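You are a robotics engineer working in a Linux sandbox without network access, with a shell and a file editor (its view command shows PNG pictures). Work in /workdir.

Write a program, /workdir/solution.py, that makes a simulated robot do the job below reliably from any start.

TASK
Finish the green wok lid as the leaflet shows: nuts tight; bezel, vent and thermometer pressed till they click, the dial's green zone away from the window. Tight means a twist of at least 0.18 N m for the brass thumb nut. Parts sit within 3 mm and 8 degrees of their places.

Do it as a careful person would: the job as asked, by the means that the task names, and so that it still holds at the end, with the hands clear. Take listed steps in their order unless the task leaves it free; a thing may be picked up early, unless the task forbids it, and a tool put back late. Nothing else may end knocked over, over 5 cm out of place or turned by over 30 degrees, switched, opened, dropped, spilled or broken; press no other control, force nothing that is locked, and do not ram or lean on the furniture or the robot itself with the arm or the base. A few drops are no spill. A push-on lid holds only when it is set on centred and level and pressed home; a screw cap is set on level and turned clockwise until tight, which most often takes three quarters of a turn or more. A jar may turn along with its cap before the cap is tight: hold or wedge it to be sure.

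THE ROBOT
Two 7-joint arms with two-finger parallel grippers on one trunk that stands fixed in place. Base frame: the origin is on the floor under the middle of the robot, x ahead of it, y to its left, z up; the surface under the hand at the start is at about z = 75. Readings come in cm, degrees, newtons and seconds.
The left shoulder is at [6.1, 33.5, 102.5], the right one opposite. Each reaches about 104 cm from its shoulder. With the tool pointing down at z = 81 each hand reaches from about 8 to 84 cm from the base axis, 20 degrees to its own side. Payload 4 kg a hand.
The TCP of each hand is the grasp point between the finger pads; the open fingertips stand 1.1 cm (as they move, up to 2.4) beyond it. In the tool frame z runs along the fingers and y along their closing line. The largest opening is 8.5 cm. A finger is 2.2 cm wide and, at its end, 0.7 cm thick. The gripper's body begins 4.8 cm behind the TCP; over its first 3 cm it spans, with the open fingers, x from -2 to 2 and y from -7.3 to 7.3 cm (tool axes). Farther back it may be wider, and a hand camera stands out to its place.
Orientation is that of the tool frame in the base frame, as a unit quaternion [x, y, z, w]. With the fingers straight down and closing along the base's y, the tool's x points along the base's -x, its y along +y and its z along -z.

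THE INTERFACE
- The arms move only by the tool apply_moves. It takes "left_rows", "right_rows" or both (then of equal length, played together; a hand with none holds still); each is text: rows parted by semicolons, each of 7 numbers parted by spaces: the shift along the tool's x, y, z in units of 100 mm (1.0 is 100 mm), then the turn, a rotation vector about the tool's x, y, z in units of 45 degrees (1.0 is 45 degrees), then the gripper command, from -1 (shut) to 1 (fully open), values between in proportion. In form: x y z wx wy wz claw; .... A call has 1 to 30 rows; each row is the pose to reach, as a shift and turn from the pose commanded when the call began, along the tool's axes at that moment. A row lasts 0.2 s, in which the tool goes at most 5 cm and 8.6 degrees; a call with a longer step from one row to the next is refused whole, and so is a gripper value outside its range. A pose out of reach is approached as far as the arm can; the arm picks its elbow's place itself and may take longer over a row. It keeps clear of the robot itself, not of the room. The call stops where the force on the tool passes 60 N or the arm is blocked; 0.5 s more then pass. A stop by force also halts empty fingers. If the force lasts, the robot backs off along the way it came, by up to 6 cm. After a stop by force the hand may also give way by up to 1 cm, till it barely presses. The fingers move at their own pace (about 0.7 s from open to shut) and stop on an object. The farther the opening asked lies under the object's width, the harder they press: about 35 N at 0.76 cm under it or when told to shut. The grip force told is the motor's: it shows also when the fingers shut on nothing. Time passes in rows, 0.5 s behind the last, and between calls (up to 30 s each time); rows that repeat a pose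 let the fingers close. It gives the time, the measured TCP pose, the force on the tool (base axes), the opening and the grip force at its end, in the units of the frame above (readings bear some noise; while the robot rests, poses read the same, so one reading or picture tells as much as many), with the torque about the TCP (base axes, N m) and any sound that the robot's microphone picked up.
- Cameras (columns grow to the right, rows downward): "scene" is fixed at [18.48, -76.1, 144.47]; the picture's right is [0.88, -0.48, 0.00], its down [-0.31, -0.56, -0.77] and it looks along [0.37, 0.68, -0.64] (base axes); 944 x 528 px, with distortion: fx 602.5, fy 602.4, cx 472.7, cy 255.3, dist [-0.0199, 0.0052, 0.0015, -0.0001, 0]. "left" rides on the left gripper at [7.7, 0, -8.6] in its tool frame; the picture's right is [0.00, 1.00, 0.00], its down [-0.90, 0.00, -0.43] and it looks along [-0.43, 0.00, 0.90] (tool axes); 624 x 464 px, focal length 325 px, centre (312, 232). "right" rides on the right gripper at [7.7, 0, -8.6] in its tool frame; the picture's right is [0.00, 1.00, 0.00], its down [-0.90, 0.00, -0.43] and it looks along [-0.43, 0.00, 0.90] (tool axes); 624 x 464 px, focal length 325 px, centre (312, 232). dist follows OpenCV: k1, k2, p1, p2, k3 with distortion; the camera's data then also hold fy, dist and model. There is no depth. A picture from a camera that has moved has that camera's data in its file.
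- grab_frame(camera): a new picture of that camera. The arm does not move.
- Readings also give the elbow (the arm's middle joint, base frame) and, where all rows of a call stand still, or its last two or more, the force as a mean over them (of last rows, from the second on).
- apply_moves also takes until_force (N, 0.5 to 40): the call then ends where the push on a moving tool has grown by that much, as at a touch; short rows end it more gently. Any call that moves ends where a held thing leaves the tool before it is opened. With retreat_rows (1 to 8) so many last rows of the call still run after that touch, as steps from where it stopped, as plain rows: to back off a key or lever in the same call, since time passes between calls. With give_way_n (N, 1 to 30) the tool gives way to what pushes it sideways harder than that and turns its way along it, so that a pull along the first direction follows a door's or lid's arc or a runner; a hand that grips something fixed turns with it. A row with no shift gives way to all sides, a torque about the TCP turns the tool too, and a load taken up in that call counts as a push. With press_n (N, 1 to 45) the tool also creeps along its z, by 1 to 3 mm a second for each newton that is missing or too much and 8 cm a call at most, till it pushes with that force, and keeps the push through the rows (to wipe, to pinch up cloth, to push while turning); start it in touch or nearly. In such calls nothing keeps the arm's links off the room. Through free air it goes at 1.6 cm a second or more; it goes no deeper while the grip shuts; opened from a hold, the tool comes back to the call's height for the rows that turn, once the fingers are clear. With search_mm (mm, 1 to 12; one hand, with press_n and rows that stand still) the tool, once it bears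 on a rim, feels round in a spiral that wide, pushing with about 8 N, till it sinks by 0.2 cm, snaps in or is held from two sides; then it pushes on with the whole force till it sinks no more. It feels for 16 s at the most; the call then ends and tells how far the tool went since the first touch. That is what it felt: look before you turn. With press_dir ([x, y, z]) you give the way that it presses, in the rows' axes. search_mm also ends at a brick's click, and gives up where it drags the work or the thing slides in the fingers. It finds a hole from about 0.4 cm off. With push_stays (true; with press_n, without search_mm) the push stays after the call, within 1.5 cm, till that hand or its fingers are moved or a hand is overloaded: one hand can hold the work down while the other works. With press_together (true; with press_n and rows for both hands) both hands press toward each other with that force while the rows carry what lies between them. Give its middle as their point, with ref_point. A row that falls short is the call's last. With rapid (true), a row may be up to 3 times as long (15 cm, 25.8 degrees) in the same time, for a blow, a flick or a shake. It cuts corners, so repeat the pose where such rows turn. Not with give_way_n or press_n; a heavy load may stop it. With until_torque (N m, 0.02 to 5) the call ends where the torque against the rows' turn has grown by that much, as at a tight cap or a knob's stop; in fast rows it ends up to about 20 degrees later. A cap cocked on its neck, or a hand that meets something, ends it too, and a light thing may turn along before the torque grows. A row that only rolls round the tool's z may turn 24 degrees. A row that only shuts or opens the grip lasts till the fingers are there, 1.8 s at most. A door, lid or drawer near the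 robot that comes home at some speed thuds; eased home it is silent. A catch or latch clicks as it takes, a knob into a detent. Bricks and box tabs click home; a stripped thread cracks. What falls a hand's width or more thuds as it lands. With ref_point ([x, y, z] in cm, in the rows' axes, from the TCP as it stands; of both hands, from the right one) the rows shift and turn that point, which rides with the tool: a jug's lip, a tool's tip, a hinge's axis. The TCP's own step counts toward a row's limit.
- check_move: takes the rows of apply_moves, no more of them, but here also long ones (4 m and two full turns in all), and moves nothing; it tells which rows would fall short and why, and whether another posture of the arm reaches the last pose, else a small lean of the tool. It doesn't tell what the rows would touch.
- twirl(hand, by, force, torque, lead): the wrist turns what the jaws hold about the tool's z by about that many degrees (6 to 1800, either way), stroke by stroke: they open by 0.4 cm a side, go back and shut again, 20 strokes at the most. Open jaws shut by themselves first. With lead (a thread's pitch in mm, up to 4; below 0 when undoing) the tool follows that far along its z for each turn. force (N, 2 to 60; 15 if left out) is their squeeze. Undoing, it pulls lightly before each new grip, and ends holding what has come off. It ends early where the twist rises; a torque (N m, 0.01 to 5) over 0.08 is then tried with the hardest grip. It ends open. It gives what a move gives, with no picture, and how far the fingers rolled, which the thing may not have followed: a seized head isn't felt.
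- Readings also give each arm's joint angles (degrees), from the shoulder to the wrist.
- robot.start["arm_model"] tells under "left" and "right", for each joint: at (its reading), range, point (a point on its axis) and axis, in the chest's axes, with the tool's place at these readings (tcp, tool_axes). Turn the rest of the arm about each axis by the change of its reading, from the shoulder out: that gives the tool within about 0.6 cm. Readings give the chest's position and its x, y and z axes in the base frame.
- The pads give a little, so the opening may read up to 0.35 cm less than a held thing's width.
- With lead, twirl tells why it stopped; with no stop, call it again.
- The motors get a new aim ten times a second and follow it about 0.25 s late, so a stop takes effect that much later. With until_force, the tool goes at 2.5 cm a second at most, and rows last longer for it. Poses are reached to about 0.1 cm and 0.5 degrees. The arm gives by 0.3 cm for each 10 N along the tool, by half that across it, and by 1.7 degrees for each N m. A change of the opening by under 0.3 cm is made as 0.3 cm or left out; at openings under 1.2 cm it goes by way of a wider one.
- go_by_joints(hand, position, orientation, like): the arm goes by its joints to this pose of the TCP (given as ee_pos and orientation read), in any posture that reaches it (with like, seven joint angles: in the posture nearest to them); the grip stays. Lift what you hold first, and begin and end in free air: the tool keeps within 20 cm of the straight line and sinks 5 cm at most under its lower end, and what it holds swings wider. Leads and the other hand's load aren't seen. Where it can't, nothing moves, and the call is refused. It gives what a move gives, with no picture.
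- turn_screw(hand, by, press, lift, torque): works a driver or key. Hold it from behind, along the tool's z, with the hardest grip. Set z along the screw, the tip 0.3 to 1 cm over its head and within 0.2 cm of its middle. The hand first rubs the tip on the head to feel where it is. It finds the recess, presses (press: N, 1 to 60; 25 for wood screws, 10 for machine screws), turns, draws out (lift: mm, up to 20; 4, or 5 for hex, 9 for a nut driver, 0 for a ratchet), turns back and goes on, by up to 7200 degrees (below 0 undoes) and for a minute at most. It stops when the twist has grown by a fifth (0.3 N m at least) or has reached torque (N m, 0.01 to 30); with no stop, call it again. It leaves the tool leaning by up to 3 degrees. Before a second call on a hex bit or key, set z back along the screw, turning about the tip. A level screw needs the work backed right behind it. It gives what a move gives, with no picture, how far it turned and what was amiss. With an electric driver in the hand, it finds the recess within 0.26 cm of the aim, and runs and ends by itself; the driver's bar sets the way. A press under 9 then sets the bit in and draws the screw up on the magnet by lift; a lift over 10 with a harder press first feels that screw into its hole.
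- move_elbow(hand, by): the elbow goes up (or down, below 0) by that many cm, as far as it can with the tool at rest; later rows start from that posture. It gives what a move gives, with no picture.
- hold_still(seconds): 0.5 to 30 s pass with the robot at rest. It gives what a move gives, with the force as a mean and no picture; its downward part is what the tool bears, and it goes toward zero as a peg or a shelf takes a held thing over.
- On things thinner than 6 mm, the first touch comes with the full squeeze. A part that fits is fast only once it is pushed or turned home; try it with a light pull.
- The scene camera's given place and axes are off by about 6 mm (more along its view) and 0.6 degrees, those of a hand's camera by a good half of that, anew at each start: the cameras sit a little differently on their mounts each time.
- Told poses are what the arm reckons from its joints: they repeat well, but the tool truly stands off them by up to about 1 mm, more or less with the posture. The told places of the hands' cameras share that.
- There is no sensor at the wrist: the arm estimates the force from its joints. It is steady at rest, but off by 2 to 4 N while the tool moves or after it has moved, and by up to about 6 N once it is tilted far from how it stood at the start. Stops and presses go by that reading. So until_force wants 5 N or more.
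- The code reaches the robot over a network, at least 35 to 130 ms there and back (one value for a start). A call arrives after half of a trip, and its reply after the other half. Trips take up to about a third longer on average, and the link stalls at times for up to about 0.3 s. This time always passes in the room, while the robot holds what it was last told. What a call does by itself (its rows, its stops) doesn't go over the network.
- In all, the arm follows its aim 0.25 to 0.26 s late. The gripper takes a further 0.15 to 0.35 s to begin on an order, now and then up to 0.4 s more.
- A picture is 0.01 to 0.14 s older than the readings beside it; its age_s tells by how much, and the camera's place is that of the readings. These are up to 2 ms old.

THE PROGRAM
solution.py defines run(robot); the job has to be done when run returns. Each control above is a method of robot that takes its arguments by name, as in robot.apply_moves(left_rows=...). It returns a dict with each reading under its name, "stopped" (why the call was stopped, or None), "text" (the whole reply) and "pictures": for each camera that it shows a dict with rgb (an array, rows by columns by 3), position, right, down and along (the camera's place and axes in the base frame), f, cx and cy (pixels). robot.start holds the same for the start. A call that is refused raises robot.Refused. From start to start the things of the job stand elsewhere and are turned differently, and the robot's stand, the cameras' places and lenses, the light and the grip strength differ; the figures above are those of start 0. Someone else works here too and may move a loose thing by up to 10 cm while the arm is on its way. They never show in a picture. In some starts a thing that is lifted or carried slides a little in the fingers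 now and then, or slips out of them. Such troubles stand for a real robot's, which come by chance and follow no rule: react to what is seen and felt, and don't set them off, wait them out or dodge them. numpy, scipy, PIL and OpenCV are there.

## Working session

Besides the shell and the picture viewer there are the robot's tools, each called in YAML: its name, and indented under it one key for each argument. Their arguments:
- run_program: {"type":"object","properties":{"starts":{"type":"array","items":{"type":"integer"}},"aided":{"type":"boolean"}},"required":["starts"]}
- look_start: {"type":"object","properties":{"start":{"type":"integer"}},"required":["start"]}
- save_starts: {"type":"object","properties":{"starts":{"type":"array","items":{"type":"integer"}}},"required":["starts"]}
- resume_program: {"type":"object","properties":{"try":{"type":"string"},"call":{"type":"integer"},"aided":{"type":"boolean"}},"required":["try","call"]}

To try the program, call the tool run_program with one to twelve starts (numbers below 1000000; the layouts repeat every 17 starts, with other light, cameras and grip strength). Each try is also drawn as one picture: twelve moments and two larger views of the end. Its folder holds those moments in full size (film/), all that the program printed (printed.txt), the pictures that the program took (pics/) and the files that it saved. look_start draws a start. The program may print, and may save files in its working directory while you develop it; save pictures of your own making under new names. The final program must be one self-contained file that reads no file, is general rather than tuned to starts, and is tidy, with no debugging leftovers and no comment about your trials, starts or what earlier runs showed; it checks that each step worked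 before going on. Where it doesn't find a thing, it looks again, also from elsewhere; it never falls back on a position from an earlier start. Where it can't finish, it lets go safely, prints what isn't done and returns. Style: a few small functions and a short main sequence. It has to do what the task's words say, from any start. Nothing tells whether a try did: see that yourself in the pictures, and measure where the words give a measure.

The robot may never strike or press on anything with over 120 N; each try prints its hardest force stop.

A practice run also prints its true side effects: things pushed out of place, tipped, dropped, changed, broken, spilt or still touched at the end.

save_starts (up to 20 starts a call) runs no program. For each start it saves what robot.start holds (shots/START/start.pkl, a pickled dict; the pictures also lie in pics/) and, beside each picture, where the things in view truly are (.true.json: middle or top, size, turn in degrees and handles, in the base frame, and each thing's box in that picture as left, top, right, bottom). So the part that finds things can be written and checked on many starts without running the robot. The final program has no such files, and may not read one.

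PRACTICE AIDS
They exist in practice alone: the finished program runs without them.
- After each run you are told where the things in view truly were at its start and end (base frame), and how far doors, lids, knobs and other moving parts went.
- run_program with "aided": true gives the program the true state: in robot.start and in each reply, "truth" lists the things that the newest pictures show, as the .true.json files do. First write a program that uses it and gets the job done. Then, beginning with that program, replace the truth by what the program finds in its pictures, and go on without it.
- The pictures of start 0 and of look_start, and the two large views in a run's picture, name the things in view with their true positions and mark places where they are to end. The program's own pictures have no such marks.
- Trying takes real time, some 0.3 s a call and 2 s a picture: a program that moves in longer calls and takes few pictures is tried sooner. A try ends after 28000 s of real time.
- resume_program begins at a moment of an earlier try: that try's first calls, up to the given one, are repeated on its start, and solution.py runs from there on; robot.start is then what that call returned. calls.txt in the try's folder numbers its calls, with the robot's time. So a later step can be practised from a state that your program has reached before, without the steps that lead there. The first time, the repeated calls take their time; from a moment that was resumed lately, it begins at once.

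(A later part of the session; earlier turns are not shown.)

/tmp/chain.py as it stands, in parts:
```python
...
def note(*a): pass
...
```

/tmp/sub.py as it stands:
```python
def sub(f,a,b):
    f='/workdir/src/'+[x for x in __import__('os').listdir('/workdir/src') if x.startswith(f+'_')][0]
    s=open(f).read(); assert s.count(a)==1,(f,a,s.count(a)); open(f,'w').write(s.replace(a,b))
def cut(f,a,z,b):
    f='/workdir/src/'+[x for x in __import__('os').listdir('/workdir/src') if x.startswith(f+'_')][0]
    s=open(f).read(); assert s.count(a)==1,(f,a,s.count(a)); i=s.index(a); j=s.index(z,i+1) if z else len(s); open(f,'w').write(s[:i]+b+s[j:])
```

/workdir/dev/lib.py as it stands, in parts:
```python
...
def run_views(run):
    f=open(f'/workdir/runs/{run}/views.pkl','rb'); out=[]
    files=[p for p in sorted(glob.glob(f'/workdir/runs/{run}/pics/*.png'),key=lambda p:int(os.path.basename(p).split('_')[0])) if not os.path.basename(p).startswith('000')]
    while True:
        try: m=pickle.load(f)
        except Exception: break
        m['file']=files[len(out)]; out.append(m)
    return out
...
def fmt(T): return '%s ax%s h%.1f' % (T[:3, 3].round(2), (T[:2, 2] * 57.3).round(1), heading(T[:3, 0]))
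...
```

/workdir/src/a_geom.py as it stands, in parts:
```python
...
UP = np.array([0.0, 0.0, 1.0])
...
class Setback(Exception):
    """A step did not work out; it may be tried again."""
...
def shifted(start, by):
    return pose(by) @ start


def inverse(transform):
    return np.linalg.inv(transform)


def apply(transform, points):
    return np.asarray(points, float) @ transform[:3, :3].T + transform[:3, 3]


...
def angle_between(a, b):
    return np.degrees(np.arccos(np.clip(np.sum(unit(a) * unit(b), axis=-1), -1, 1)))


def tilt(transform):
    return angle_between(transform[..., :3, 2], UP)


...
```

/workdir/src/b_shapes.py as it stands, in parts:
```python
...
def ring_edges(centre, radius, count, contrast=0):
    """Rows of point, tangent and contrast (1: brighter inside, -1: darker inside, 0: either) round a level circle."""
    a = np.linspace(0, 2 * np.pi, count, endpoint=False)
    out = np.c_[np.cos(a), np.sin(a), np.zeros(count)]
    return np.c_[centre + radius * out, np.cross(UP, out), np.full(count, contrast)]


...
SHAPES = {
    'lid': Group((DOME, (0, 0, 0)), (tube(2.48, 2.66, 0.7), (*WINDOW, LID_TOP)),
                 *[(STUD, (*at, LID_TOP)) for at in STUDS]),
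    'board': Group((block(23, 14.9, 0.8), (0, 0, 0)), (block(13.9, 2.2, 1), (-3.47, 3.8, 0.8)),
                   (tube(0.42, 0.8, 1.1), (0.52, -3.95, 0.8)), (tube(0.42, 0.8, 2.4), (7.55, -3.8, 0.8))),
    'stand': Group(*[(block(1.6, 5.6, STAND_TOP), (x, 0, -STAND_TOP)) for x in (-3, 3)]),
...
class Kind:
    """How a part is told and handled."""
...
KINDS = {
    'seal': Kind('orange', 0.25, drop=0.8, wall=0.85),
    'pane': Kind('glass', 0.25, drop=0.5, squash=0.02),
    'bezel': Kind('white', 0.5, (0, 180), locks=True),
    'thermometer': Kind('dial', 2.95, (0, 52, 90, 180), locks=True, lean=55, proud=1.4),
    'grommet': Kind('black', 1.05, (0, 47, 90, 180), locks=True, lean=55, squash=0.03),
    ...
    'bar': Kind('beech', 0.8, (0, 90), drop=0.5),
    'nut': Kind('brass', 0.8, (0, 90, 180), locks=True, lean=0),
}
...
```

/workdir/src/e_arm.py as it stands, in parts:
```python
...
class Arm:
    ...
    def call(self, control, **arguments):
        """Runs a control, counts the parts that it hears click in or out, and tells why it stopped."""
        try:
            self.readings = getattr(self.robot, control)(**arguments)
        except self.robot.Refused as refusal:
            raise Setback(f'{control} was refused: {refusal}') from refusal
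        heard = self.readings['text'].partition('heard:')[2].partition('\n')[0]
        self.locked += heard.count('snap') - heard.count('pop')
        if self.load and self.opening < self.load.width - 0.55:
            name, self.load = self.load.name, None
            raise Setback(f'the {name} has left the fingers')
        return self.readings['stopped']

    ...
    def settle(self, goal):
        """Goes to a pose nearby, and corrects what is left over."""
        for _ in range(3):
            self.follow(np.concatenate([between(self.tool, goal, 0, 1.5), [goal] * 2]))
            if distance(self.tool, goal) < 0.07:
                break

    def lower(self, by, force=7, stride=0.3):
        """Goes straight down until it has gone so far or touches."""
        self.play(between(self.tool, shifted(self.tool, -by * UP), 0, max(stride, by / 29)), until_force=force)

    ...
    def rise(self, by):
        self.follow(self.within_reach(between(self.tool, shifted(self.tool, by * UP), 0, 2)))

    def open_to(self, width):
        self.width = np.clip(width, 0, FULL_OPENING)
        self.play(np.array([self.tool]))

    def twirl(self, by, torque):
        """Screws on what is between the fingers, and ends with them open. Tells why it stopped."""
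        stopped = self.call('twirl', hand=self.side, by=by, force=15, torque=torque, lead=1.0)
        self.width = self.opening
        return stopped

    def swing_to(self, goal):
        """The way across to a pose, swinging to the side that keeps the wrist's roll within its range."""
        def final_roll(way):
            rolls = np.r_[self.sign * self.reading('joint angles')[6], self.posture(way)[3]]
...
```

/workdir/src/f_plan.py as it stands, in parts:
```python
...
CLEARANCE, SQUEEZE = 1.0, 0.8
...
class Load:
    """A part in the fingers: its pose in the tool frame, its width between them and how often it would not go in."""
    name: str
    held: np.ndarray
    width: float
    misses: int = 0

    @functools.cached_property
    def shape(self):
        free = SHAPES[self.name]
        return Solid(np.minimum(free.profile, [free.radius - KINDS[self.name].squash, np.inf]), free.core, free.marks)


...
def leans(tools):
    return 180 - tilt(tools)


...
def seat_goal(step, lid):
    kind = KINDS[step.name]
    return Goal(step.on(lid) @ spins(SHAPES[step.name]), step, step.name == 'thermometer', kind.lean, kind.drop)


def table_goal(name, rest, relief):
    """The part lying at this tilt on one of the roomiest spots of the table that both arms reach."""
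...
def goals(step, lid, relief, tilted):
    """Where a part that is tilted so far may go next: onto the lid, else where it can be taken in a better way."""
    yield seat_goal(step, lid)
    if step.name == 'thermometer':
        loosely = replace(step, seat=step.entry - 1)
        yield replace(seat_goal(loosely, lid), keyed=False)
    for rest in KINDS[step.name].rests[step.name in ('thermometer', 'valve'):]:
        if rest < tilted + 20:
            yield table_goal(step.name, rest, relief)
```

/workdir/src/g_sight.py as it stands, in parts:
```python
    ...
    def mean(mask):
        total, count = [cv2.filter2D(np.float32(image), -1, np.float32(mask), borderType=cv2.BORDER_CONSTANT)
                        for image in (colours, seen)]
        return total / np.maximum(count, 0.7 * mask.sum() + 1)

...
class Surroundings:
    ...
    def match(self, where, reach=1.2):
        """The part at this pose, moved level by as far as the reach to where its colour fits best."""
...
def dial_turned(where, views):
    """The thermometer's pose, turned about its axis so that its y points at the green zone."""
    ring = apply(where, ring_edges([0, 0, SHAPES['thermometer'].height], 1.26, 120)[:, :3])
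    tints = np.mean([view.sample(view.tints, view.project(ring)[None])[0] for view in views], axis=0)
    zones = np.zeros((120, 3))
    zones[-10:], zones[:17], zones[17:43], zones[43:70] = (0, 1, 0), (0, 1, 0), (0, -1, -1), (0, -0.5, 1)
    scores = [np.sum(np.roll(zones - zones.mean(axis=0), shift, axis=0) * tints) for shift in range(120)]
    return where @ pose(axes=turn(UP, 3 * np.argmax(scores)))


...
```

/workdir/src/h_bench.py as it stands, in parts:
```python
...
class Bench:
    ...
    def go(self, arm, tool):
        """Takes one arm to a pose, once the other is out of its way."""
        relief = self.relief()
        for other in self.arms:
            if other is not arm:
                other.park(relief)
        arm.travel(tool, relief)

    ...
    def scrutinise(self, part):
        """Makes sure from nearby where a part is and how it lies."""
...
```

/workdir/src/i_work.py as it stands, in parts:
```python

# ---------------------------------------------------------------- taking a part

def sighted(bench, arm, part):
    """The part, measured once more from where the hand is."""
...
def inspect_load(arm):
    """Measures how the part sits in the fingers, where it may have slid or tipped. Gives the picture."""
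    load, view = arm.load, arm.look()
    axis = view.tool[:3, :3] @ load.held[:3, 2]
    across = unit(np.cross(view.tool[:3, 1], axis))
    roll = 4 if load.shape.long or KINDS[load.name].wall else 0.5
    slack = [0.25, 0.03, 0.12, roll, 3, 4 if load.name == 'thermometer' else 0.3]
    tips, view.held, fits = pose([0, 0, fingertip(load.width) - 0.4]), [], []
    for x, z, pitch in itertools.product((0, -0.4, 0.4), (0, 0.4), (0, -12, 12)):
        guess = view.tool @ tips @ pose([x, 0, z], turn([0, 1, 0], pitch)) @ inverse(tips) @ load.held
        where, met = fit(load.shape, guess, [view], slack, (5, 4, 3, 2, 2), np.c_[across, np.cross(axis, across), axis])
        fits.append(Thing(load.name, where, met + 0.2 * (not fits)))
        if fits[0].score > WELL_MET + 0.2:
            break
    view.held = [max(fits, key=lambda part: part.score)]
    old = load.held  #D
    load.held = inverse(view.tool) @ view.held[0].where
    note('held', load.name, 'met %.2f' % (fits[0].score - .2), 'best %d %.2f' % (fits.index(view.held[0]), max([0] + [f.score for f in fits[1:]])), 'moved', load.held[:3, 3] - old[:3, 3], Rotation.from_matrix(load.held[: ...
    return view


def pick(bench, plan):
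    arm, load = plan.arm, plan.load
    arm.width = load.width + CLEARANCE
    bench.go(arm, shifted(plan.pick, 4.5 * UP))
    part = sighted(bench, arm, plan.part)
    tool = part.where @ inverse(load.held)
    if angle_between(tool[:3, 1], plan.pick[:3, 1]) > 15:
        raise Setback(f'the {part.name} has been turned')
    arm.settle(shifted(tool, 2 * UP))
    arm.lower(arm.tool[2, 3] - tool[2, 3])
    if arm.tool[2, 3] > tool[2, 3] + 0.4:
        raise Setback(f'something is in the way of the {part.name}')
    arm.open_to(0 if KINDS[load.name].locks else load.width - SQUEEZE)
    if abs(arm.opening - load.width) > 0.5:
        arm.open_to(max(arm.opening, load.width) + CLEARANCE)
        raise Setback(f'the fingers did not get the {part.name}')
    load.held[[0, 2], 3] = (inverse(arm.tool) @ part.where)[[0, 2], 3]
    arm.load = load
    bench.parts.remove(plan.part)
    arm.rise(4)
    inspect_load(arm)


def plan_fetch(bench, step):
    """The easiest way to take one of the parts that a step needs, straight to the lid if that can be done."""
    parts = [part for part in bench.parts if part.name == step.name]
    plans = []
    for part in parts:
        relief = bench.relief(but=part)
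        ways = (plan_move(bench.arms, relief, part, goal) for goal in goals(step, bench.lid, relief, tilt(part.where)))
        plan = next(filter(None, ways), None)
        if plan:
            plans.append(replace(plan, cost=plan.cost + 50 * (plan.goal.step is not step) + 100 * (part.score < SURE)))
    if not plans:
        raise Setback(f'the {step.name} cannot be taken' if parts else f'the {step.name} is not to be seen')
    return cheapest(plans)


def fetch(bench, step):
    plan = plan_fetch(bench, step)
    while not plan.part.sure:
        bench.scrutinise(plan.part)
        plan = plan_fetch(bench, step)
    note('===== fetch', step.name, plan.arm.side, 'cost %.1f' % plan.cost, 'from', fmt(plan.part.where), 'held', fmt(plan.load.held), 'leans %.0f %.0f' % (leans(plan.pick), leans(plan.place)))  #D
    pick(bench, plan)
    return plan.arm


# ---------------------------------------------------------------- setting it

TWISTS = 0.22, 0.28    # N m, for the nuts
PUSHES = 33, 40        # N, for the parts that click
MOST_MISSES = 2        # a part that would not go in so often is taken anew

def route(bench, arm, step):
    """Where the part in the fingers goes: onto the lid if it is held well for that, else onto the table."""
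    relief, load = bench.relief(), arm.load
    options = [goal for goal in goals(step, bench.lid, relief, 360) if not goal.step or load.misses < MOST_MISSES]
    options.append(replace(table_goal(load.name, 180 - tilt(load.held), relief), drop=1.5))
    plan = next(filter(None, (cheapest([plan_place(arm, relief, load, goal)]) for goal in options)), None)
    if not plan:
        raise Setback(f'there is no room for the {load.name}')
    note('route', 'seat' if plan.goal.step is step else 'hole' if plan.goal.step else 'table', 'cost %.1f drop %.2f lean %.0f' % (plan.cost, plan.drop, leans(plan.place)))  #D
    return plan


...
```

View /workdir/v/a.png

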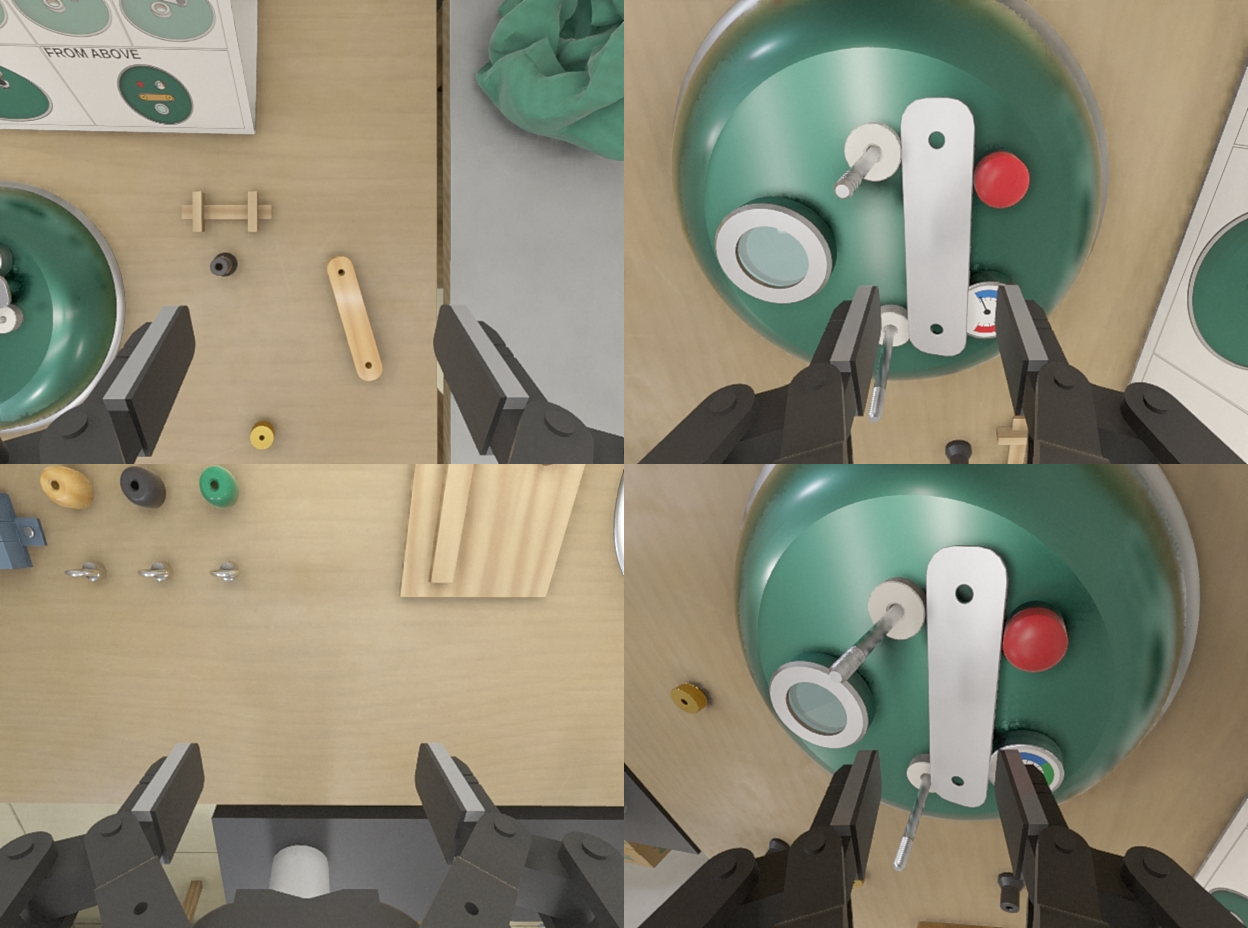

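```bash
cd /workdir; ./lg 016_start59 303 311 200; ./lg 016_start59 337 347 200; ./lg 016_start59 375 384 200;  ./lg 016_start59 482 491 200; grep -i shield runs/016_start59/printed.txt | head; python3 - <<'E'
exec(open('dev/lib.py').read())
M=run_views('016_start59')
for i in (50,60,70,97):
    print(i,[ {k:t[k] for k in t if k in('centre','size','yaw','tilt')} for t in M[i]['truth'] if 'shield' in t['name']])
E
```

```text
held shield met 0.45 best 0 0.00 moved [-0. -0.01 0.09] [-0.38 -0.57 0.03] w 3.41
route seat cost 6.7 drop 0.55 lean 1
 #173 t326 right=13 [ 63.21 -11.12 91.57] F [ 1. -0. -2.] Tz -0.07 w3.41/32 | 
 #174 look right v51
held shield met 0.46 best 0 0.00 moved [ 0.01 -0. 0.09] [-0.56 0.93 -0.05] w 3.41
lid met 0.61 [ 60.35 -11.17 75.01] ax[-0.12 0.06] h-90.1
 #175 t328 right=5 [ 60.42 -11.29 89.81] F [ 2. -0. -1.] Tz -0.04 w2.53/0 | stopped in row 5 (right hand): the held thing left the tool; the commanded pose is now the measured one stopped in row 5 (ri
SETBACK shield the shield has left the fingers
 #176 t332 right=19 [ 43.6 -53.39 97.94] F [ 1. 0. -1.] Tz -0.04 w2.53/0 | 
===== fetch shield right cost 7.9 from [ 63.13 -10.76 80.7 ] ax[-0. 0.01] h89.4 held [0. 0. 2.27] ax[-0. -0.] h-0.0 leans 0 0
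 #194 t376 right=16 [ 63.2 -10.66 87.52] F [ 3. 1. -1.] Tz -0.05 w4.40/0 | 
 #195 look right v60
sighted 1.08 [ 0.06 0.2 -0.02] [ 63.18 -10.56 80.68] ax[-0. -0.] h89.5
 #196 t377 right=4 [ 63.2 -10.63 84.95] F [ 2. 1. -1.] Tz 0.01 w4.40/0 | 
 #197 t378 right=3 [ 63.16 -10.51 85.02] F [ 3. 0. -1.] Tz -0.02 w4.40/0 | 
 #198 t380 right=7 until_force=7 [ 63.23 -10.56 82.88] F [1. 1. 0.] Tz 0.05 w4.40/0 | 
 #199 t381 right=1 [ 63.28 -10.56 82.93] F [3. 0. 0.] Tz -0.01 w2.60/0 | 
 #200 t383 right=1 [ 63.18 -10.51 82.93] F [ 2. 1. -0.] Tz -0.09 w4.40/0 | 
SETBACK shield the fingers did not get the shield
 #201 t387 right=21 [ 43.7 -53.43 98. ] F [ 1. 1. -0.] Tz -0.03 w4.40/0 | 
===== fetch shield right cost 8.1 from [ 62.78 -10.47 80.71] ax[-0.01 0. ] h84.2 held [0. 0. 2.17] ax[-9.91 4.99] h-0.0 leans 11 11
 #219 t431 right=16 [ 62.73 -10.06 87.37] F [ 2. -1. -3.] Tz -0.11 w4.40/0 | 
 #220 look right v69
sighted 1.15 [ 0.01 0.11 -0.01] [ 62.79 -10.36 80.7 ] ax[-0.01 0. ] h84.7
 #221 t433 right=4 [ 62.65 -10.04 84.81] F [ 1. -1. -2.] Tz -0.04 w4.40/0 | 
 #222 t435 right=7 until_force=7 [62.68 -9.99 82.85] F [ 0. -1. -1.] Tz 0.01 w4.40/0 | 
 #223 t436 right=1 [ 62.83 -10.04 82.93] F [ 4. -1. -2.] Tz 0.05 w2.64/2 | 
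 #224 t437 right=1 [ 62.62 -10.01 82.83] F [ 2. -1. -2.] Tz 0.04 w4.44/0 | 
SETBACK shield the fingers did not get the shield
 #225 t442 right=21 [ 43.45 -53.23 98.13] F [ 0. 2. -2.] Tz -0.01 w4.44/0 | 
===== fetch shield right cost 13.0 from [ 62.61 -10.45 80.84] ax[25.81 5.88] h85.6 held [0. 0. 1.87] ax[ 0. 12.89] h-0.0 leans 16 13
 #289 t596 right=16 [ 63.09 -10.2 87.06] F [ 0. -1. -1.] Tz -0.01 w4.40/0 | 
 #290 look right v97
sighted 1.00 [ 0.04 -0.06 -0.1 ] [ 62.66 -10.51 80.74] ax[26.02 5.46] h85.5
 #291 t597 right=4 [ 63.18 -10.28 84.64] F [ 2. 1. -2.] Tz 0.03 w4.40/0 | 
 #292 t599 right=7 until_force=7 [ 63.14 -10.24 82.5 ] F [2. 0. 1.] Tz 0.06 w4.40/0 | 
 #293 t600 right=1 [ 63.25 -10.29 82.53] F [4. 1. 1.] Tz 0.01 w2.60/2 | 
 #294 t602 right=1 [ 63.18 -10.25 82.48] F [1. 0. 1.] Tz 0.03 w4.44/0 | 
SETBACK shield the fingers did not get the shield
 #295 t606 right=20 [ 43.64 -53.42 98.08] F [ 1. 0. -2.] Tz 0.04 w4.40/0 | 
shield: the shield has left the fingers
shield: the fingers did not get the shield
shield: the fingers did not get the shield
shield: the shield is not to be seen
shield: the fingers did not get the shield
shield: the fingers did not get the shield
Not done: shield, post, post, bar, nut, nut
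50 [{'centre': [70.8, -36.5, 80.3], 'size': [14.0, 3.4, 0.3], 'yaw': -90.0, 'tilt': 0}]
60 [{'centre': [63.2, -10.5, 80.4], 'size': [14.0, 3.4, 0.3], 'yaw': -91.0, 'tilt': 167}]
70 [{'centre': [62.7, -10.4, 80.4], 'size': [14.0, 3.4, 0.3], 'yaw': -95.0, 'tilt': 170}]
97 [{'centre': [62.7, -10.4, 80.4], 'size': [14.0, 3.4, 0.3], 'yaw': -95.0, 'tilt': 170}]
```

```bash
cd /workdir; grep -n -E "SETBACK|=====|DONE|scrutin" runs/016_start63/log.txt | cut -c1-200 | tail -30; ./lgx 016_start63 "SETBACK post" 10 1 200
```

```text
144:===== fetch thermometer left cost 0.7 from [62.2  26.19 75.79] ax[-0.01  0.01] h145.0 held [0.  0.  4.9] ax[-0. -0.] h-110.0 leans 0 0
175:DONE thermometer
176:===== fetch grommet left cost 1.3 from [50.22 28.61 74.99] ax[0. 0.] h-0.0 held [0.35 0.   3.14] ax[-0. -0.] h60.0 leans 0 0
217:DONE grommet
222:scrutinised valve 1.47 [68.13 42.21 74.99] ax[-0. -0.] h-0.0 tilt 0 True
223:===== fetch valve left cost 0.0 from [68.13 42.21 74.99] ax[-0. -0.] h-0.0 held [-0.    0.    3.31] ax[0. 0.] h100.0 leans 0 0
252:DONE valve
253:===== fetch washer right cost 0.8 from [ 57.17 -25.9   74.99] ax[ 0. -0.] h0.0 held [0.   0.   2.63] ax[-0. -0.] h30.0 leans 0 0
283:DONE washer
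284:===== fetch washer right cost 10.2 from [ 86.43 -18.    74.99] ax[-0. -0.] h-0.0 held [-0.9   0.    2.68] ax[28.65  0.  ] h22.8 leans 30 30
322:DONE washer
323:===== fetch shield right cost 5.6 from [ 75.8  -21.51  76.19] ax[-0.    0.01] h90.2 held [0.   0.   2.17] ax[ 0. -0.] h-180.0 leans 0 0
349:DONE shield
350:===== fetch post right cost 2.0 from [ 53.65 -37.51  75.  ] ax[0.01 0.  ] h-0.0 held [0.   0.   4.34] ax[-0. -0.] h20.0 leans 0 0
358:SETBACK post the fingers did not get the post
383:===== fetch post right cost 2.0 from [ 51.35 -31.65  75.  ] ax[-0.    0.01] h-0.0 held [0.   0.   4.34] ax[-0.  0.] h-90.0 leans 0 0
410:DONE post
411:===== fetch post right cost 5.0 from [ 46.35 -37.72  75.01] ax[-0.    0.01] h0.0 held [-0.36 -0.    4.31] ax[9.95 0.  ] h-90.0 leans 10 10
441:DONE post
442:===== fetch bar right cost 1.9 from [ 65.54 -18.06  74.99] ax[0.02 0.02] h81.0 held [-0.14 -0.    3.  ] ax[9.95 0.  ] h-0.0 leans 10 10
470:DONE bar
471:===== fetch nut right cost 0.5 from [ 73.54 -34.35  75.  ] ax[ 0. -0.] h0.0 held [0.   0.   2.54] ax[0. 0.] h-100.0 leans 0 0
483:SETBACK nut the nut has left the fingers
506:===== fetch nut right cost 0.5 from [ 57.74 -14.89  74.99] ax[ 0. -0.] h0.0 held [0.   0.   2.54] ax[0. 0.] h-80.0 leans 0 0
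539:DONE nut
540:===== fetch nut right cost 61.3 from [ 85.49 -41.42  75.  ] ax[-0. -0.] h-0.0 held [-0.27  0.    2.84] ax[19.6  0. ] h10.6 leans 20 20
562:scrutinised nut 1.36 [45.09 17.45 74.96] ax[0. 0.] h-0.0 tilt 0 True
563:===== fetch nut left cost 2.5 from [45.09 17.45 74.96] ax[0. 0.] h-0.0 held [-0.   -0.    2.54] ax[0. 0.] h-120.0 leans 0 0
598:SETBACK nut the nut is not on its place
629:DONE nut
in place? met 0.77 colour 0.97 [ 0.05 0.06 -0.04] ax[0.59 0.71] h0.0 21 [0.77 0.76 0.39 0.33 0.25 0.14 0.16 0.13]
DONE shield
===== fetch post right cost 2.0 from [ 53.65 -37.51 75. ] ax[0.01 0. ] h-0.0 held [0. 0. 4.34] ax[-0. -0.] h20.0 leans 0 0
 #199 t386 right=16 [ 53.49 -37.43 83.88] F [1. 1. 1.] w2.83/0 | 
 #200 look right v58
sighted 1.37 [-0.12 0.15 -0. ] [ 53.53 -37.35 75. ] ax[0.01 0. ] h-0.0
 #201 t388 right=4 [ 53.54 -37.39 81.36] F [-0. 2. 1.] w2.83/0 | 
 #202 t390 right=7 until_force=7 [ 53.55 -37.37 79.33] F [-1. -0. 1.] w2.83/0 | 
 #203 t391 right=1 [ 53.55 -37.36 79.33] F [-1. -0. 1.] w1.03/0 | 
 #204 t392 right=1 [ 53.55 -37.36 79.33] F [-1. -0. 1.] w2.83/0 | 
SETBACK post the fingers did not get the post
 #205 t395 right=13 [ 43.81 -53.55 98.09] F [-0. 0. -1.] w2.83/0 | 
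```

```bash
cd /workdir; ./lg 016_start63 563 630 210 | grep -v "look"; grep -n "post" runs/016_start63/log.txt | sed -n 1,14p | cut -c1-150
```

```text
===== fetch nut left cost 2.5 from [45.09 17.45 74.96] ax[0. 0.] h-0.0 held [-0. -0. 2.54] ax[0. 0.] h-120.0 leans 0 0
 #339 t886 right=28 [ 43.57 -53.55 98.06] F [-3. -0. -0.] Tz 0.03 w8.52/0 | 
 #340 t893 left=25 [45.06 17.32 81.94] F [-0. 1. -0.] Tz -0.10 w3.48/0 | 
sighted 1.52 [0.12 0.07 0. ] [45.21 17.52 74.96] ax[-0. 0.] h0.0
 #342 t894 left=4 [45.2 17.58 79.55] F [ 0. 1. -0.] Tz -0.03 w3.48/0 | 
 #343 t896 left=7 until_force=7 [45.25 17.55 77.48] F [ 0. 1. -0.] Tz -0.02 w3.48/0 | 
 #344 t897 left=1 [45.26 17.56 77.5 ] F [ 2. 1. -0.] Tz -0.04 w2.47/30 | 
 #345 t898 left=3 [45.22 17.6 81.56] F [-0. 2. -0.] Tz -0.08 w2.47/30 | 
held nut met 0.63 best 0 0.00 moved [ 0.05 -0. -0.03] [ 0.12 -0.12 0. ] w 2.47
route seat cost 2.4 drop 0.00 lean 0
 #347 t902 left=13 [68.9 5.27 91.57] F [ 1. 0. -1.] Tz -0.14 w2.47/30 | 
held nut met 0.66 best 0 0.00 moved [ 0.03 0. -0.03] [0.09 0.04 0. ] w 2.47
lid met 0.64 [64.3 5.25 74.93] ax[-0.06 -0.13] h-2.1
 #349 t904 left=4 [69.58 5.07 89.86] F [ 0. 1. -1.] Tz 0.13 w2.47/30 | 
 #350 t905 left=3 [69.52 5.15 89.77] F [ 1. 0. -2.] Tz 0.14 w2.47/30 | 
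held nut met 0.65 best 0 0.00 moved [-0.03 -0. 0.02] [ 0.07 -0.41 -0. ] w 2.47
lid met 0.63 [64.24 5.24 74.96] ax[ 0.06 -0.13] h-2.0
 #352 t908 left=3 [69.54 5.12 88.88] F [ 0. 1. -0.] Tz 0.00 w2.47/29 | 
 #353 t910 left=6 until_force=7 [69.52 5.13 88.04] F [ 1. 0. -0.] Tz 0.09 w2.47/30 | stopped in row 6 TOUCH stopped in row 6 (left hand): the force on the tool changed by as much as was asked; the commanded pos
after lower: left 0.59 lateral [-0.01 -0.01]
 #354 t927 left=5 press_n=10 search_mm=3 [69.9 5.26 87.81] F [-7. 1. 6.] Tz 0.13 w2.45/30 | the left tool went since the first touch: [0.37, 0.12, -0.23]
after search: left 0.36 lateral [0.37 0.12]
 #355 t986 twirl hand=left by=720 force=15 torque=0.22 lead=1.0 [69.91 5.06 87.67] F [0. 0. 1.] Tz 0.02 w3.77/0 | fingers rolled: 720.0 strokes: 5
 #356 t1046 twirl hand=left by=720 force=15 torque=0.22 lead=1.0 [69.96 5.06 87.45] F [ 0. 0. -1.] Tz -0.02 w3.77/0 | fingers rolled: 720.0 strokes: 5
 #357 t1116 twirl hand=left by=720 force=15 torque=0.22 lead=1.0 [69.92 5.09 87.48] F [ 0. 0. -1.] Tz 0.00 w3.77/0 | fingers rolled: 643.0 strokes: 7
 #358 t1135 twirl hand=left by=720 force=15 torque=0.22 lead=1.0 [69.86 5.22 87.39] F [ 1. 0. -1.] Tz -0.03 w3.89/0 | the twist at the wrist rose to the torque asked for fingers rolled: 135.0 strokes: 3 stopped
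 #359 t1141 twirl hand=left by=20 force=15 torque=0.28 lead=1.0 [69.82 5.19 87.46] F [ 1. 0. -1.] Tz -0.07 w3.89/0 | fingers rolled: 20.0 strokes: 1
 #360 t1142 left=3 [68.39 5.83 91.83] F [ 2. 1. -1.] Tz 0.09 w3.89/0 | 
lid met 0.34 [63.76 6. 74.88] ax[0.03 0.14] h-2.3
in place? met 0.25 colour 0.09 [-0.01 0.12 0.32] ax[ -0.28 -10.21] h-0.0 45 [0.16 0.19 0.22 0.13 0.12 0.2 0.14 0.15]
SETBACK nut the nut is not on its place
 #362 t1152 left=25 [43.68 53.5 97.77] F [0. 0. 0.] Tz 0.13 w3.89/0 | 
 #363 t1154 left=8 [ 50.08 37.97 100.99] F [1. 0. 0.] Tz 0.06 w8.52/0 | 
 #365 t1156 left=10 [ 49.94 9.99 101.08] F [ 0. 1. -1.] Tz 0.09 w8.52/0 | 
 #367 t1159 left=8 [ 67.98 16.01 101.02] F [2. 1. 0.] Tz -0.12 w8.52/0 | 
 #369 t1161 left=9 [ 67.98 40.02 100.94] F [0. 1. 0.] Tz 0.07 w8.52/0 | 
 #371 t1164 left=10 [43.67 53.42 97.95] F [ 1. 1. -0.] Tz 0.05 w8.52/0 | 
 #372 t1166 right=8 [ 49.97 -37.99 100.97] F [-1. 0. -0.] Tz -0.24 w8.52/0 | 
 #374 t1168 right=10 [ 50.03 -9.91 100.84] F [ 0. -0. 1.] Tz -0.07 w8.52/0 | 
 #376 t1171 right=8 [ 68.01 -16.09 101.06] F [ 0. 0. -1.] Tz 0.04 w8.52/0 | 
 #378 t1173 right=9 [ 67.93 -40. 100.87] F [-0. 1. -1.] Tz 0.06 w8.52/0 | 
survey lid 0.58 [64.42 5.91 74.97] ax[0.01 0.01] h-10.3 board 0.64 [65.28 29.54 75. ] ax[-0.01 -0. ] h-0.1
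 nut 0.87 [69.66 5.45 85.97] ax[-0. -0.] h-0.0 
 #380 t1190 right=10 [ 43.75 -53.33 98.03] F [ 1. -0. -1.] Tz -0.11 w8.52/0 | 
 #381 t1197 left=29 [65.72 3.92 93.19] F [0. 0. 1.] Tz 0.06 w8.52/0 | 
 #383 t1201 left=20 [57.31 10.75 93.14] F [ 1. 2. -0.] Tz 0.15 w8.52/0 | 
 #384 t1206 left=19 [68.53 8.94 93.24] F [-0. 0. 0.] Tz 0.15 w8.52/0 | 
lid met 0.57 [64.5 5.87 75.02] ax[-0.09 0.09] h-10.2
in place? met 0.71 colour 0.68 [-0.02 0. -0.04] ax[ 0.68 -0.27] h0.0 5 [0.71 0.18 0.21 0.23 0.19]
lid met 0.57 [64.5 5.87 75.02] ax[-0.08 0.1 ] h-10.2
in place? met 0.70 colour 0.68 [-0.03 -0. -0.04] ax[ 0.68 -0.3 ] h0.0 5 [0.7 0.17 0.21 0.23 0.19]
DONE nut
 #386 t1214 left=16 [43.56 53.33 97.93] F [ 2. 0. -0.] Tz -0.05 w8.52/0 | 
30:    post 1.37 [ 51.36 -31.64  74.99] ax[-0.  0.] h0.0 sure 
31:    post 1.34 [ 53.65 -37.51  75.  ] ax[0.01 0.  ] h-0.0 sure 
39:    post 0.85 [65.08  1.04 82.99] ax[-0. -0.] h-0.0  x
43:    post 0.81 [50.12 28.56 74.99] ax[0.01 0.01] h-0.0  x
350:===== fetch post right cost 2.0 from [ 53.65 -37.51  75.  ] ax[0.01 0.  ] h-0.0 held [0.   0.   4.34] ax[-0. -0.] h20.0 leans 0 0
358:SETBACK post the fingers did not get the post
380:    post 1.35 [ 46.35 -37.72  75.01] ax[-0.    0.01] h0.0 sure 
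381:    post 1.33 [ 51.35 -31.65  75.  ] ax[-0.    0.01] h-0.0 sure 
383:===== fetch post right cost 2.0 from [ 51.35 -31.65  75.  ] ax[-0.    0.01] h-0.0 held [0.   0.   4.34] ax[-0.  0.] h-90.0 leans 0 0
392:held post met 0.40 best 0 0.39 moved [-0.07 -0.    0.03] [-0.02 -0.9  -0.  ] w 1.87
396:held post met 0.44 best 0 0.00 moved [-0.01  0.    0.04] [ 0.    0.55 -0.  ] w 1.87
400:held post met 0.41 best 0 0.40 moved [-0.   -0.    0.01] [-0.02  0.03 -0.  ] w 1.87
410:DONE post
411:===== fetch post right cost 5.0 from [ 46.35 -37.72  75.01] ax[-0.    0.01] h0.0 held [-0.36 -0.    4.31] ax[9.95 0.  ] h-90.0 leans 10 10
```

```bash
cd /workdir; python3 - <<'E'
import glob,re,collections
S=collections.defaultdict(list)
for f in sorted(glob.glob('runs/01[256]_start*/log.txt')):
    cur=None
    for l in open(f):
        m=re.match(r'===== fetch (\w+)',l)
        if m: cur=m[1]
        m=re.match(r'after lower: left (\S+)',l)
        if m: S[cur].append([float(m[1])])
        m=re.match(r'after search: left (\S+) lateral \[(.*)\]',l)
        if m: S[cur][-1].append((float(m[1]),round(sum(float(x)**2 for x in m[2].split())**.5,2)))
for k,v in S.items():
    print(k,len(v),'searched',sum(len(x)>1 for x in v))
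    print('   ',' '.join(('%.2f'%x[0])+''.join('>%.2f/%.2f'%y for y in x[1:]) for x in v if len(x)>1 or k=='nut'))
E
```

```text
seal 36 searched 0
    
pane 36 searched 0
    
bezel 36 searched 7
    0.38>-0.12/0.15 0.47>-0.06/0.12 0.42>0.05/0.08 0.32>-0.00/0.33 0.51>0.10/0.05 0.34>-0.07/0.06 0.45>-0.06/0.09
thermometer 35 searched 3
    1.59>0.87/0.15 1.58>0.81/0.04 1.59>0.82/0.02
grommet 35 searched 2
    0.31>0.31/0.36 0.48>0.14/0.22
valve 35 searched 1
    0.35>0.31/0.11
washer 68 searched 19
    6.27>-0.16/0.25 6.16>-0.11/0.01 6.23>-0.07/0.16 6.15>-0.07/0.28 6.20>-0.09/0.11 6.25>-0.04/0.07 4.74>-0.10/0.19 6.18>-0.08/0.16 6.19>-0.22/0.59 6.17>-0.19/0.08 6.23>-0.07/0.02 6.16>-0.20/0.05 6.11>-0.02/0.16 6.17>-0.14/0.14 4.82>-0.11/0.18 6.13>-0.17/0.08 6.16>-0.18/0.14 6.17>-0.08/0.08 6.17>-0.07/0.08
shield 33 searched 3
    4.23>0.01/0.06 3.84>0.01/0.14 4.15>-0.02/0.07
post 66 searched 5
    0.38>0.21/0.41 0.31>0.23/0.23 0.35>0.21/0.31 0.31>0.18/0.35 5.25>-0.02/0.22
bar 33 searched 7
    1.02>-0.07/0.16 0.96>-0.13/0.38 0.91>-0.08/0.29 1.73>-0.75/0.26 0.92>-0.04/0.12 1.07>0.01/0.15 0.55>-0.15/0.13
nut 65 searched 65
    0.60>0.30/0.33 0.61>0.33/0.17 0.60>0.24/0.36 0.60>0.19/0.07 0.63>0.36/0.13 0.62>0.32/0.27 0.63>0.34/0.27 0.69>0.32/0.39 0.63>0.44/0.45 0.65>0.52/0.37 0.63>0.24/0.08 0.58>0.20/0.18 0.62>0.23/0.16 0.62>0.23/0.14 0.75>0.24/0.04 0.60>0.48/0.21 0.64>0.20/0.15 0.54>0.17/0.14 0.67>0.42/0.08 0.63>0.37/0.21 0.60>0.43/0.28 0.61>0.40/0.40 0.64>0.34/0.20 0.65>0.30/0.22 0.69>0.40/0.01 0.68>0.41/0.45 0.64>0.33/0.21 0.53>0.19/0.26 0.52>0.20/0.38 0.55>0.33/0.16 0.53>0.28/0.28 0.59>0.24/0.05 0.63>0.33/0.37 0.61>0.35/0.11 0.63>0.35/0.16 0.69>0.32/0.10 0.58>0.34/0.28 0.57>0.33/0.28 0.59>0.23/0.09 0.65>0.58/0.28 0.70>0.49/0.41 0.55>0.27/0.33 0.57>0.34/0.31 0.57>0.29/0.34 0.64>0.34/0.20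 0.59>0.35/0.24 0.55>0.30/0.15 0.58>0.30/0.29 0.54>0.24/0.19 0.66>0.26/0.05 0.60>0.20/0.09 0.64>0.25/0.13 0.72>0.42/0.08 0.72>0.43/0.17 0.66>0.39/0.37 0.68>0.29/0.35 0.55>0.24/0.15 0.54>0.21/0.32 0.59>0.36/0.39 0.60>0.32/0.25 0.63>0.27/0.10 0.62>0.38/0.31 0.70>0.42/0.12 0.63>0.31/0.11 0.70>0.30/0.07
```

```bash
cd /workdir; for d in runs/01[1256]_start*; do s=$(grep -h -E "left the fingers" $d/printed.txt | sed 's/:.*//' | tr '\n' ' '); [ -n "$s" ] && echo "$d: $s | $(tail -1 $d/printed.txt | cut -c1-60)"; done; python3 - <<'E'
import glob,re
for f in sorted(glob.glob('runs/01[1256]_start*/log.txt')):
    L=open(f).read().split('\n')
    for i,l in enumerate(L):
        if 'SETBACK' in l and 'left the fingers' in l:
            name=l.split()[1]
            prev=[x for x in L[:i] if x.startswith('===== fetch')][-1]
            t0=[int(re.search(r' t(\d+) ',x)[1]) for x in L[L.index(prev):i] if re.search(r' t(\d+) ',x) and re.search(r'w[\d.]+/[1-9]\d',x)]
            last=[x for x in L[:i] if re.search(r' t(\d+) ',x)][-1]
            t1=int(re.search(r' t(\d+) ',last)[1])
            nx=[x for x in L[i:] if x.startswith('===== fetch')][:1]
            print(f[5:16],name,'dt',t1-t0[0] if t0 else None,re.search(r'\[[^\]]*\]',last)[0],'->',nx and re.search(r'from (.*) held',nx[0])[1])
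E
```

```text
runs/011_start0: bezel  | Not done: grommet, valve, washer, washer, shield, post, post
runs/011_start14: pane  | nut: the nut is not where it was
runs/011_start7: pane post  | post: the lid is not made out
runs/011_start8: bezel  | nut: the fingers did not get the nut
runs/012_start1: washer  | washer: the washer has left the fingers
runs/012_start10: thermometer bar  | bar: the bar has left the fingers
runs/012_start7: bar  | bar: the bar has left the fingers
runs/015_start34: valve bar  | nut: the nut is not to be seen
runs/015_start35: washer post  | post: the post has left the fingers
runs/015_start36: bar bar nut  | Not done: nut
runs/015_start37: washer  | washer: the washer has left the fingers
runs/015_start42: nut  | nut: the nut has left the fingers
runs/015_start43: shield  | shield: the shield has left the fingers
runs/015_start47: nut  | nut: the nut has left the fingers
runs/016_start52: washer  | The lid is finished.
runs/016_start53: thermometer  | Not done: thermometer, grommet, valve, washer, washer, shiel
runs/016_start59: shield  | Not done: shield, post, post, bar, nut, nut
runs/016_start62: nut nut  | The lid is finished.
runs/016_start63: nut  | The lid is finished.
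runs/016_start66: nut  | The lid is finished.
011_start0/ bezel dt 1 [63.75 33.35 80.99] -> [64.23 33.22 74.94] ax[0.   0.02] h-0.0
011_start14 pane dt 4 [59.92 -5.01 90.3 ] -> [51.85  4.42 74.99] ax[-0.  0.] h0.0
011_start7/ pane dt 1 [65.02 33.18 83.15] -> [65.44 31.08 76.38] ax[  0.4  -15.91] h0.0
011_start7/ post dt 4 [ 53.7  -18.59  91.64] -> [ 56.18 -24.36  74.97] ax[-0.  0.] h0.0
011_start8/ bezel dt 3 [63.89 23.47 90.06] -> [65.72 30.35 75.06] ax[-0.01  0.07] h0.0
012_start1/ washer dt 10 [ 61.   -15.98  87.62] -> [ 70.84 -36.53  76.2 ] ax[-0.    0.01] h90.3
012_start10 thermometer dt 3 [77.46 20.55 92.51] -> [80.19 22.77 75.06] ax[ 4.71 44.95] h-139.2
012_start10 bar dt 2 [ 60.57 -45.06  82.39] -> [ 65.72 -42.78  75.03] ax[-0.01  0.02] h113.5
012_start7/ bar dt 3 [ 63.46 -13.56  90.51] -> [ 67.47 -19.38  74.97] ax[-0.01 -0.04] h87.5
015_start34 valve dt 6 [ 44.24 -11.77  90.7 ] -> [48.37 -9.05 77.03] ax[0. 0.] h-0.0
015_start34 bar dt 3 [ 62.77 -35.89  90.43] -> [ 54.96 -41.97  75.  ] ax[ 0.   -0.01] h112.8
015_start35 washer dt 12 [ 60.15 -16.05  87.18] -> [ 70.86 -36.52  76.21] ax[0.   0.02] h90.2
015_start35 post dt 4 [ 57.49 -25.86  91.56] -> [ 56.29 -32.86  75.02] ax[ 0.   -0.01] h0.0
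015_start36 bar dt 3 [ 65.06 -14.85  90.54] -> [ 64.54 -17.2   74.96] ax[ 0. -0.] h-0.4
015_start36 bar dt 3 [ 64.71 -15.61  90.72] -> [ 64.58 -17.17  74.99] ax[-0.02  0.01] h-0.4
015_start36 nut dt 3 [ 43.81 -22.16  90.52] -> [ 81.67 -29.21  74.99] ax[-0. -0.] h-0.0
015_start37 washer dt 4 [ 66.98 -14.24  90.6 ] -> [50.47 -2.05 75.01] ax[0. 0.] h-0.0
015_start42 nut dt 3 [ 40.27 -13.42  90.58] -> [ 34.93 -13.7   74.99] ax[-0.  0.] h0.0
015_start43 shield dt 4 [ 69.37 -25.49  90.53] -> [ 71.04 -31.4   76.18] ax[0.   0.01] h90.1
015_start47 nut dt 2 [ 41.59 -23.49  82.34] -> [ 40.91 -23.51  75.  ] ax[-0. -0.] h-0.0
016_start52 washer dt 13 [0.48, 0.01, 0.88] -> [ 70.71 -36.49  76.19] ax[-0.    0.01] h90.1
016_start53 thermometer dt 1 [62.42 27.16 84.75] -> [56.25 27.27 79.33] ax[-0.01 -0.01] h141.0
016_start59 shield dt 7 [ 60.42 -11.29  89.81] -> [ 63.13 -10.76  80.7 ] ax[-0.    0.01] h89.4
016_start62 nut dt 3 [55.34 -3.38 90.52] -> [ 39.23 -14.74  74.99] ax[-0. -0.] h-0.0
016_start62 nut dt 5 [34.8  -3.09 90.97] -> [31.52  4.28 76.32] ax[-0.01  0.  ] h0.0
016_start63 nut dt 3 [ 70.76 -27.1   90.47] -> [ 57.74 -14.89  74.99] ax[ 0. -0.] h0.0
016_start66 nut dt 2 [ 62.98 -42.81  81.89] -> [ 62.46 -42.79  75.01] ax[0. 0.] h-0.0
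```

```bash
cd /workdir; rm -rf src_old1; cp -r src src_old3; cat /tmp/chain.py; python3 - <<'E'
exec(open('/tmp/sub.py').read())
sub('e',"""        except self.robot.Refused as refusal:
            raise""","""        except self.robot.Refused as refusal:
            self.readings = self.robot.hold_still(seconds=0.5)
            raise""")
sub('e',"""        stopped = self.call('twirl', hand=self.side, by=by, force=15, torque=torque, lead=1.0)
        self.width = self.opening
""","""        try:
            stopped = self.call('twirl', hand=self.side, by=by, force=15, torque=torque, lead=1.0)
        except Setback:
            self.open_to(self.opening + CLEARANCE)
            raise
        self.width = self.opening
""")
sub('g','''    """The thermometer's pose, turned about its axis so that its y points at the green zone."""
    ring = apply(where, ring_edges([0, 0, SHAPES['thermometer'].height], 1.26, 120)[:, :3])
''','''    """The thermometer's pose, turned about its axis so that its y points at the green zone if a view shows that."""
    ring = apply(where, ring_edges([0, 0, SHAPES['thermometer'].height], 1.26, 120)[:, :3])
    views = [view for view in views if angle_between(view.eye - ring.mean(axis=0), where[:3, 2]) < 75]
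    if not views:
        return where
''')
sub('f','''    """A part in the fingers: its pose in the tool frame, its width between them and how often it would not go in."""
    name: str
    held: np.ndarray
    width: float
    misses: int = 0
''','''    """A part in the fingers, with its pose in the tool frame and its width between them."""
    name: str
    held: np.ndarray
    width: float
    tilted: float = 0.0    # how it lay when it was taken
    misses: int = 0        # how often it would not go in
''')
sub('f',"load.width)\n        best =","load.width, tilt(part.where))\n        best =")
cut('f',"    yield seat_goal(step, lid)\n",None,'''    dial = step.name == 'thermometer'
    if not dial or tilted < 70:
        yield seat_goal(step, lid)
    if dial:
        yield replace(seat_goal(replace(step, seat=step.entry - 1), lid), keyed=False)
    for rest in KINDS[step.name].rests[dial or step.name == 'valve':]:
        if rest < max(tilted + 20, 60):
            yield table_goal(step.name, rest, relief)
''')
sub('i',"""    options = [goal for goal in goals(step, bench.lid, relief, 360) if not goal.step or load.misses < MOST_MISSES]
""","""    options = [goal for goal in goals(step, bench.lid, relief, load.tilted)
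               if not goal.step or load.misses < MOST_MISSES]
""")
cut('i',"def pick(bench, plan):","def plan_fetch",'''def grip(arm, load, tool):
    """Closes the fingers at this pose, or else a little deeper. Tells by how much they had to go deeper."""
    for deeper in 0, 0.5:
        arm.lower(arm.tool[2, 3] - tool[2, 3] + deeper)
        if arm.tool[2, 3] > tool[2, 3] + 0.4:
            raise Setback(f'something is in the way of the {load.name}')
        arm.open_to(0 if KINDS[load.name].locks else load.width - SQUEEZE)
        if abs(arm.opening - load.width) < 0.5:
            return deeper
        arm.open_to(max(arm.opening, load.width) + CLEARANCE)
    raise Setback(f'the fingers did not get the {load.name}')


def pick(bench, plan):
    """Takes the part up, unless it proves to be turned otherwise than the plan has it."""
    arm, load = plan.arm, plan.load
    arm.width = load.width + CLEARANCE
    bench.go(arm, shifted(plan.pick, 4.5 * UP))
    plan.part.where = sighted(bench, arm, plan.part).where
    tool = plan.part.where @ inverse(load.held)
    if angle_between(tool[:3, 1], plan.pick[:3, 1]) < 15:
        arm.settle(shifted(tool, 2 * UP))
        if not grip(arm, load, tool):
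            load.held[[0, 2], 3] = (inverse(arm.tool) @ plan.part.where)[[0, 2], 3]
        arm.load = load
        bench.parts.remove(plan.part)
        arm.rise(4)
        inspect_load(arm)


''')
cut('i',"def fetch(bench, step):","# ------",'''def fetch(bench, step):
    """Gets a part for the step into one of the hands."""
    for _ in range(5):
        plan = plan_fetch(bench, step)
        if plan.part.sure: note('===== fetch', step.name, plan.arm.side, 'cost %.1f' % plan.cost, 'from', fmt(plan.part.where), 'held', fmt(plan.load.held), 'leans %.0f %.0f' % (leans(plan.pick), leans(plan.place)))  #D
        if plan.part.sure:
            pick(bench, plan)
        else:
            bench.scrutinise(plan.part)
        if bench.holder:
            return bench.holder
    raise Setback(f'the {step.name} is not made out')


''')
sub('b',"'nut': Kind('brass', 0.8, (0, 90, 180), locks=True, lean=0),","'nut': Kind('brass', 0.8, (0, 90, 180), locks=True, lean=0, proud=0.8),")
E
```

```text
exec(open('dev/lib.py').read())
import random
def note(*a): pass
rng=np.random.default_rng(int(sys.argv[1])); N=int(sys.argv[2]); only=sys.argv[3:] 
W={}
cases=[(i,r) for i,s in enumerate(STEPS) if i not in (7,10,13) for r in KINDS[s.name].rests if r and (not only or s.name in only)]
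for n in range(N):
    s=int(rng.integers(17)); i,rest=cases[n%len(cases)]; step=STEPS[i]
    if s not in W: W[s]=world(s)
    arms,fix,parts=W[s]
    b=Bench.__new__(Bench); b.arms=arms; b.done=STEPS[:i]; b.lid=Thing('lid',fix[0].where,1); b.lid.shape=b.assembly; b.fixtures={f.name:f for f in fix[1:]}
    w=b.wanted[1:]; b.parts=[]
    for p in parts:
        if p.name in w: w.remove(p.name); b.parts.append(Thing(p.name,p.where,0.5))
    rel=b.relief(); sh=SHAPES[step.name]
    while True:
        pt=np.array([rng.uniform(36,80),rng.uniform(-42,42),75])
        where=resting(sh,turn(UP,rng.uniform(0,360))@turn([1,0,0],rest),pt,Relief([]))
        if rel.under(apply(where,sh.points))[:,1].max()<=75: break
    part=Thing(step.name,where,2,sure=True); others=b.parts; out=[]; t=time.time()
    for move in range(6):
        b.parts=[p for p in others if p.name!=step.name]+[part]
        try: plan=plan_fetch(b,step)
        except Setback as e: out.append('DEAD'); break
        b.parts.remove(part); plan.arm.load=plan.load
        try: r=route(b,plan.arm,step)
        except Setback: out.append('NOROUTE'); plan.arm.load=None; break
        plan.arm.load=None; end=r.place@plan.load.held
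        out.append('%s%.0f:%s(%.0f/%.0f)'%(plan.arm.side[0],plan.cost%50,'seat' if r.goal.step is step else 'hole' if r.goal.step else '%.0f@%.0f'%(tilt(end),heading(end[:3,2])),leans(plan.pick),leans(r.place)))
        if r.goal.step is step: break
        part=Thing(step.name,end,2,sure=True)
    else: out.append('LOOP')
    print(s,step.name,rest,pt[:2].round(0),'%.0f'%heading(where[:3,2]),' '.join(out),'%.0fs'%(time.time()-t),flush=True)
```

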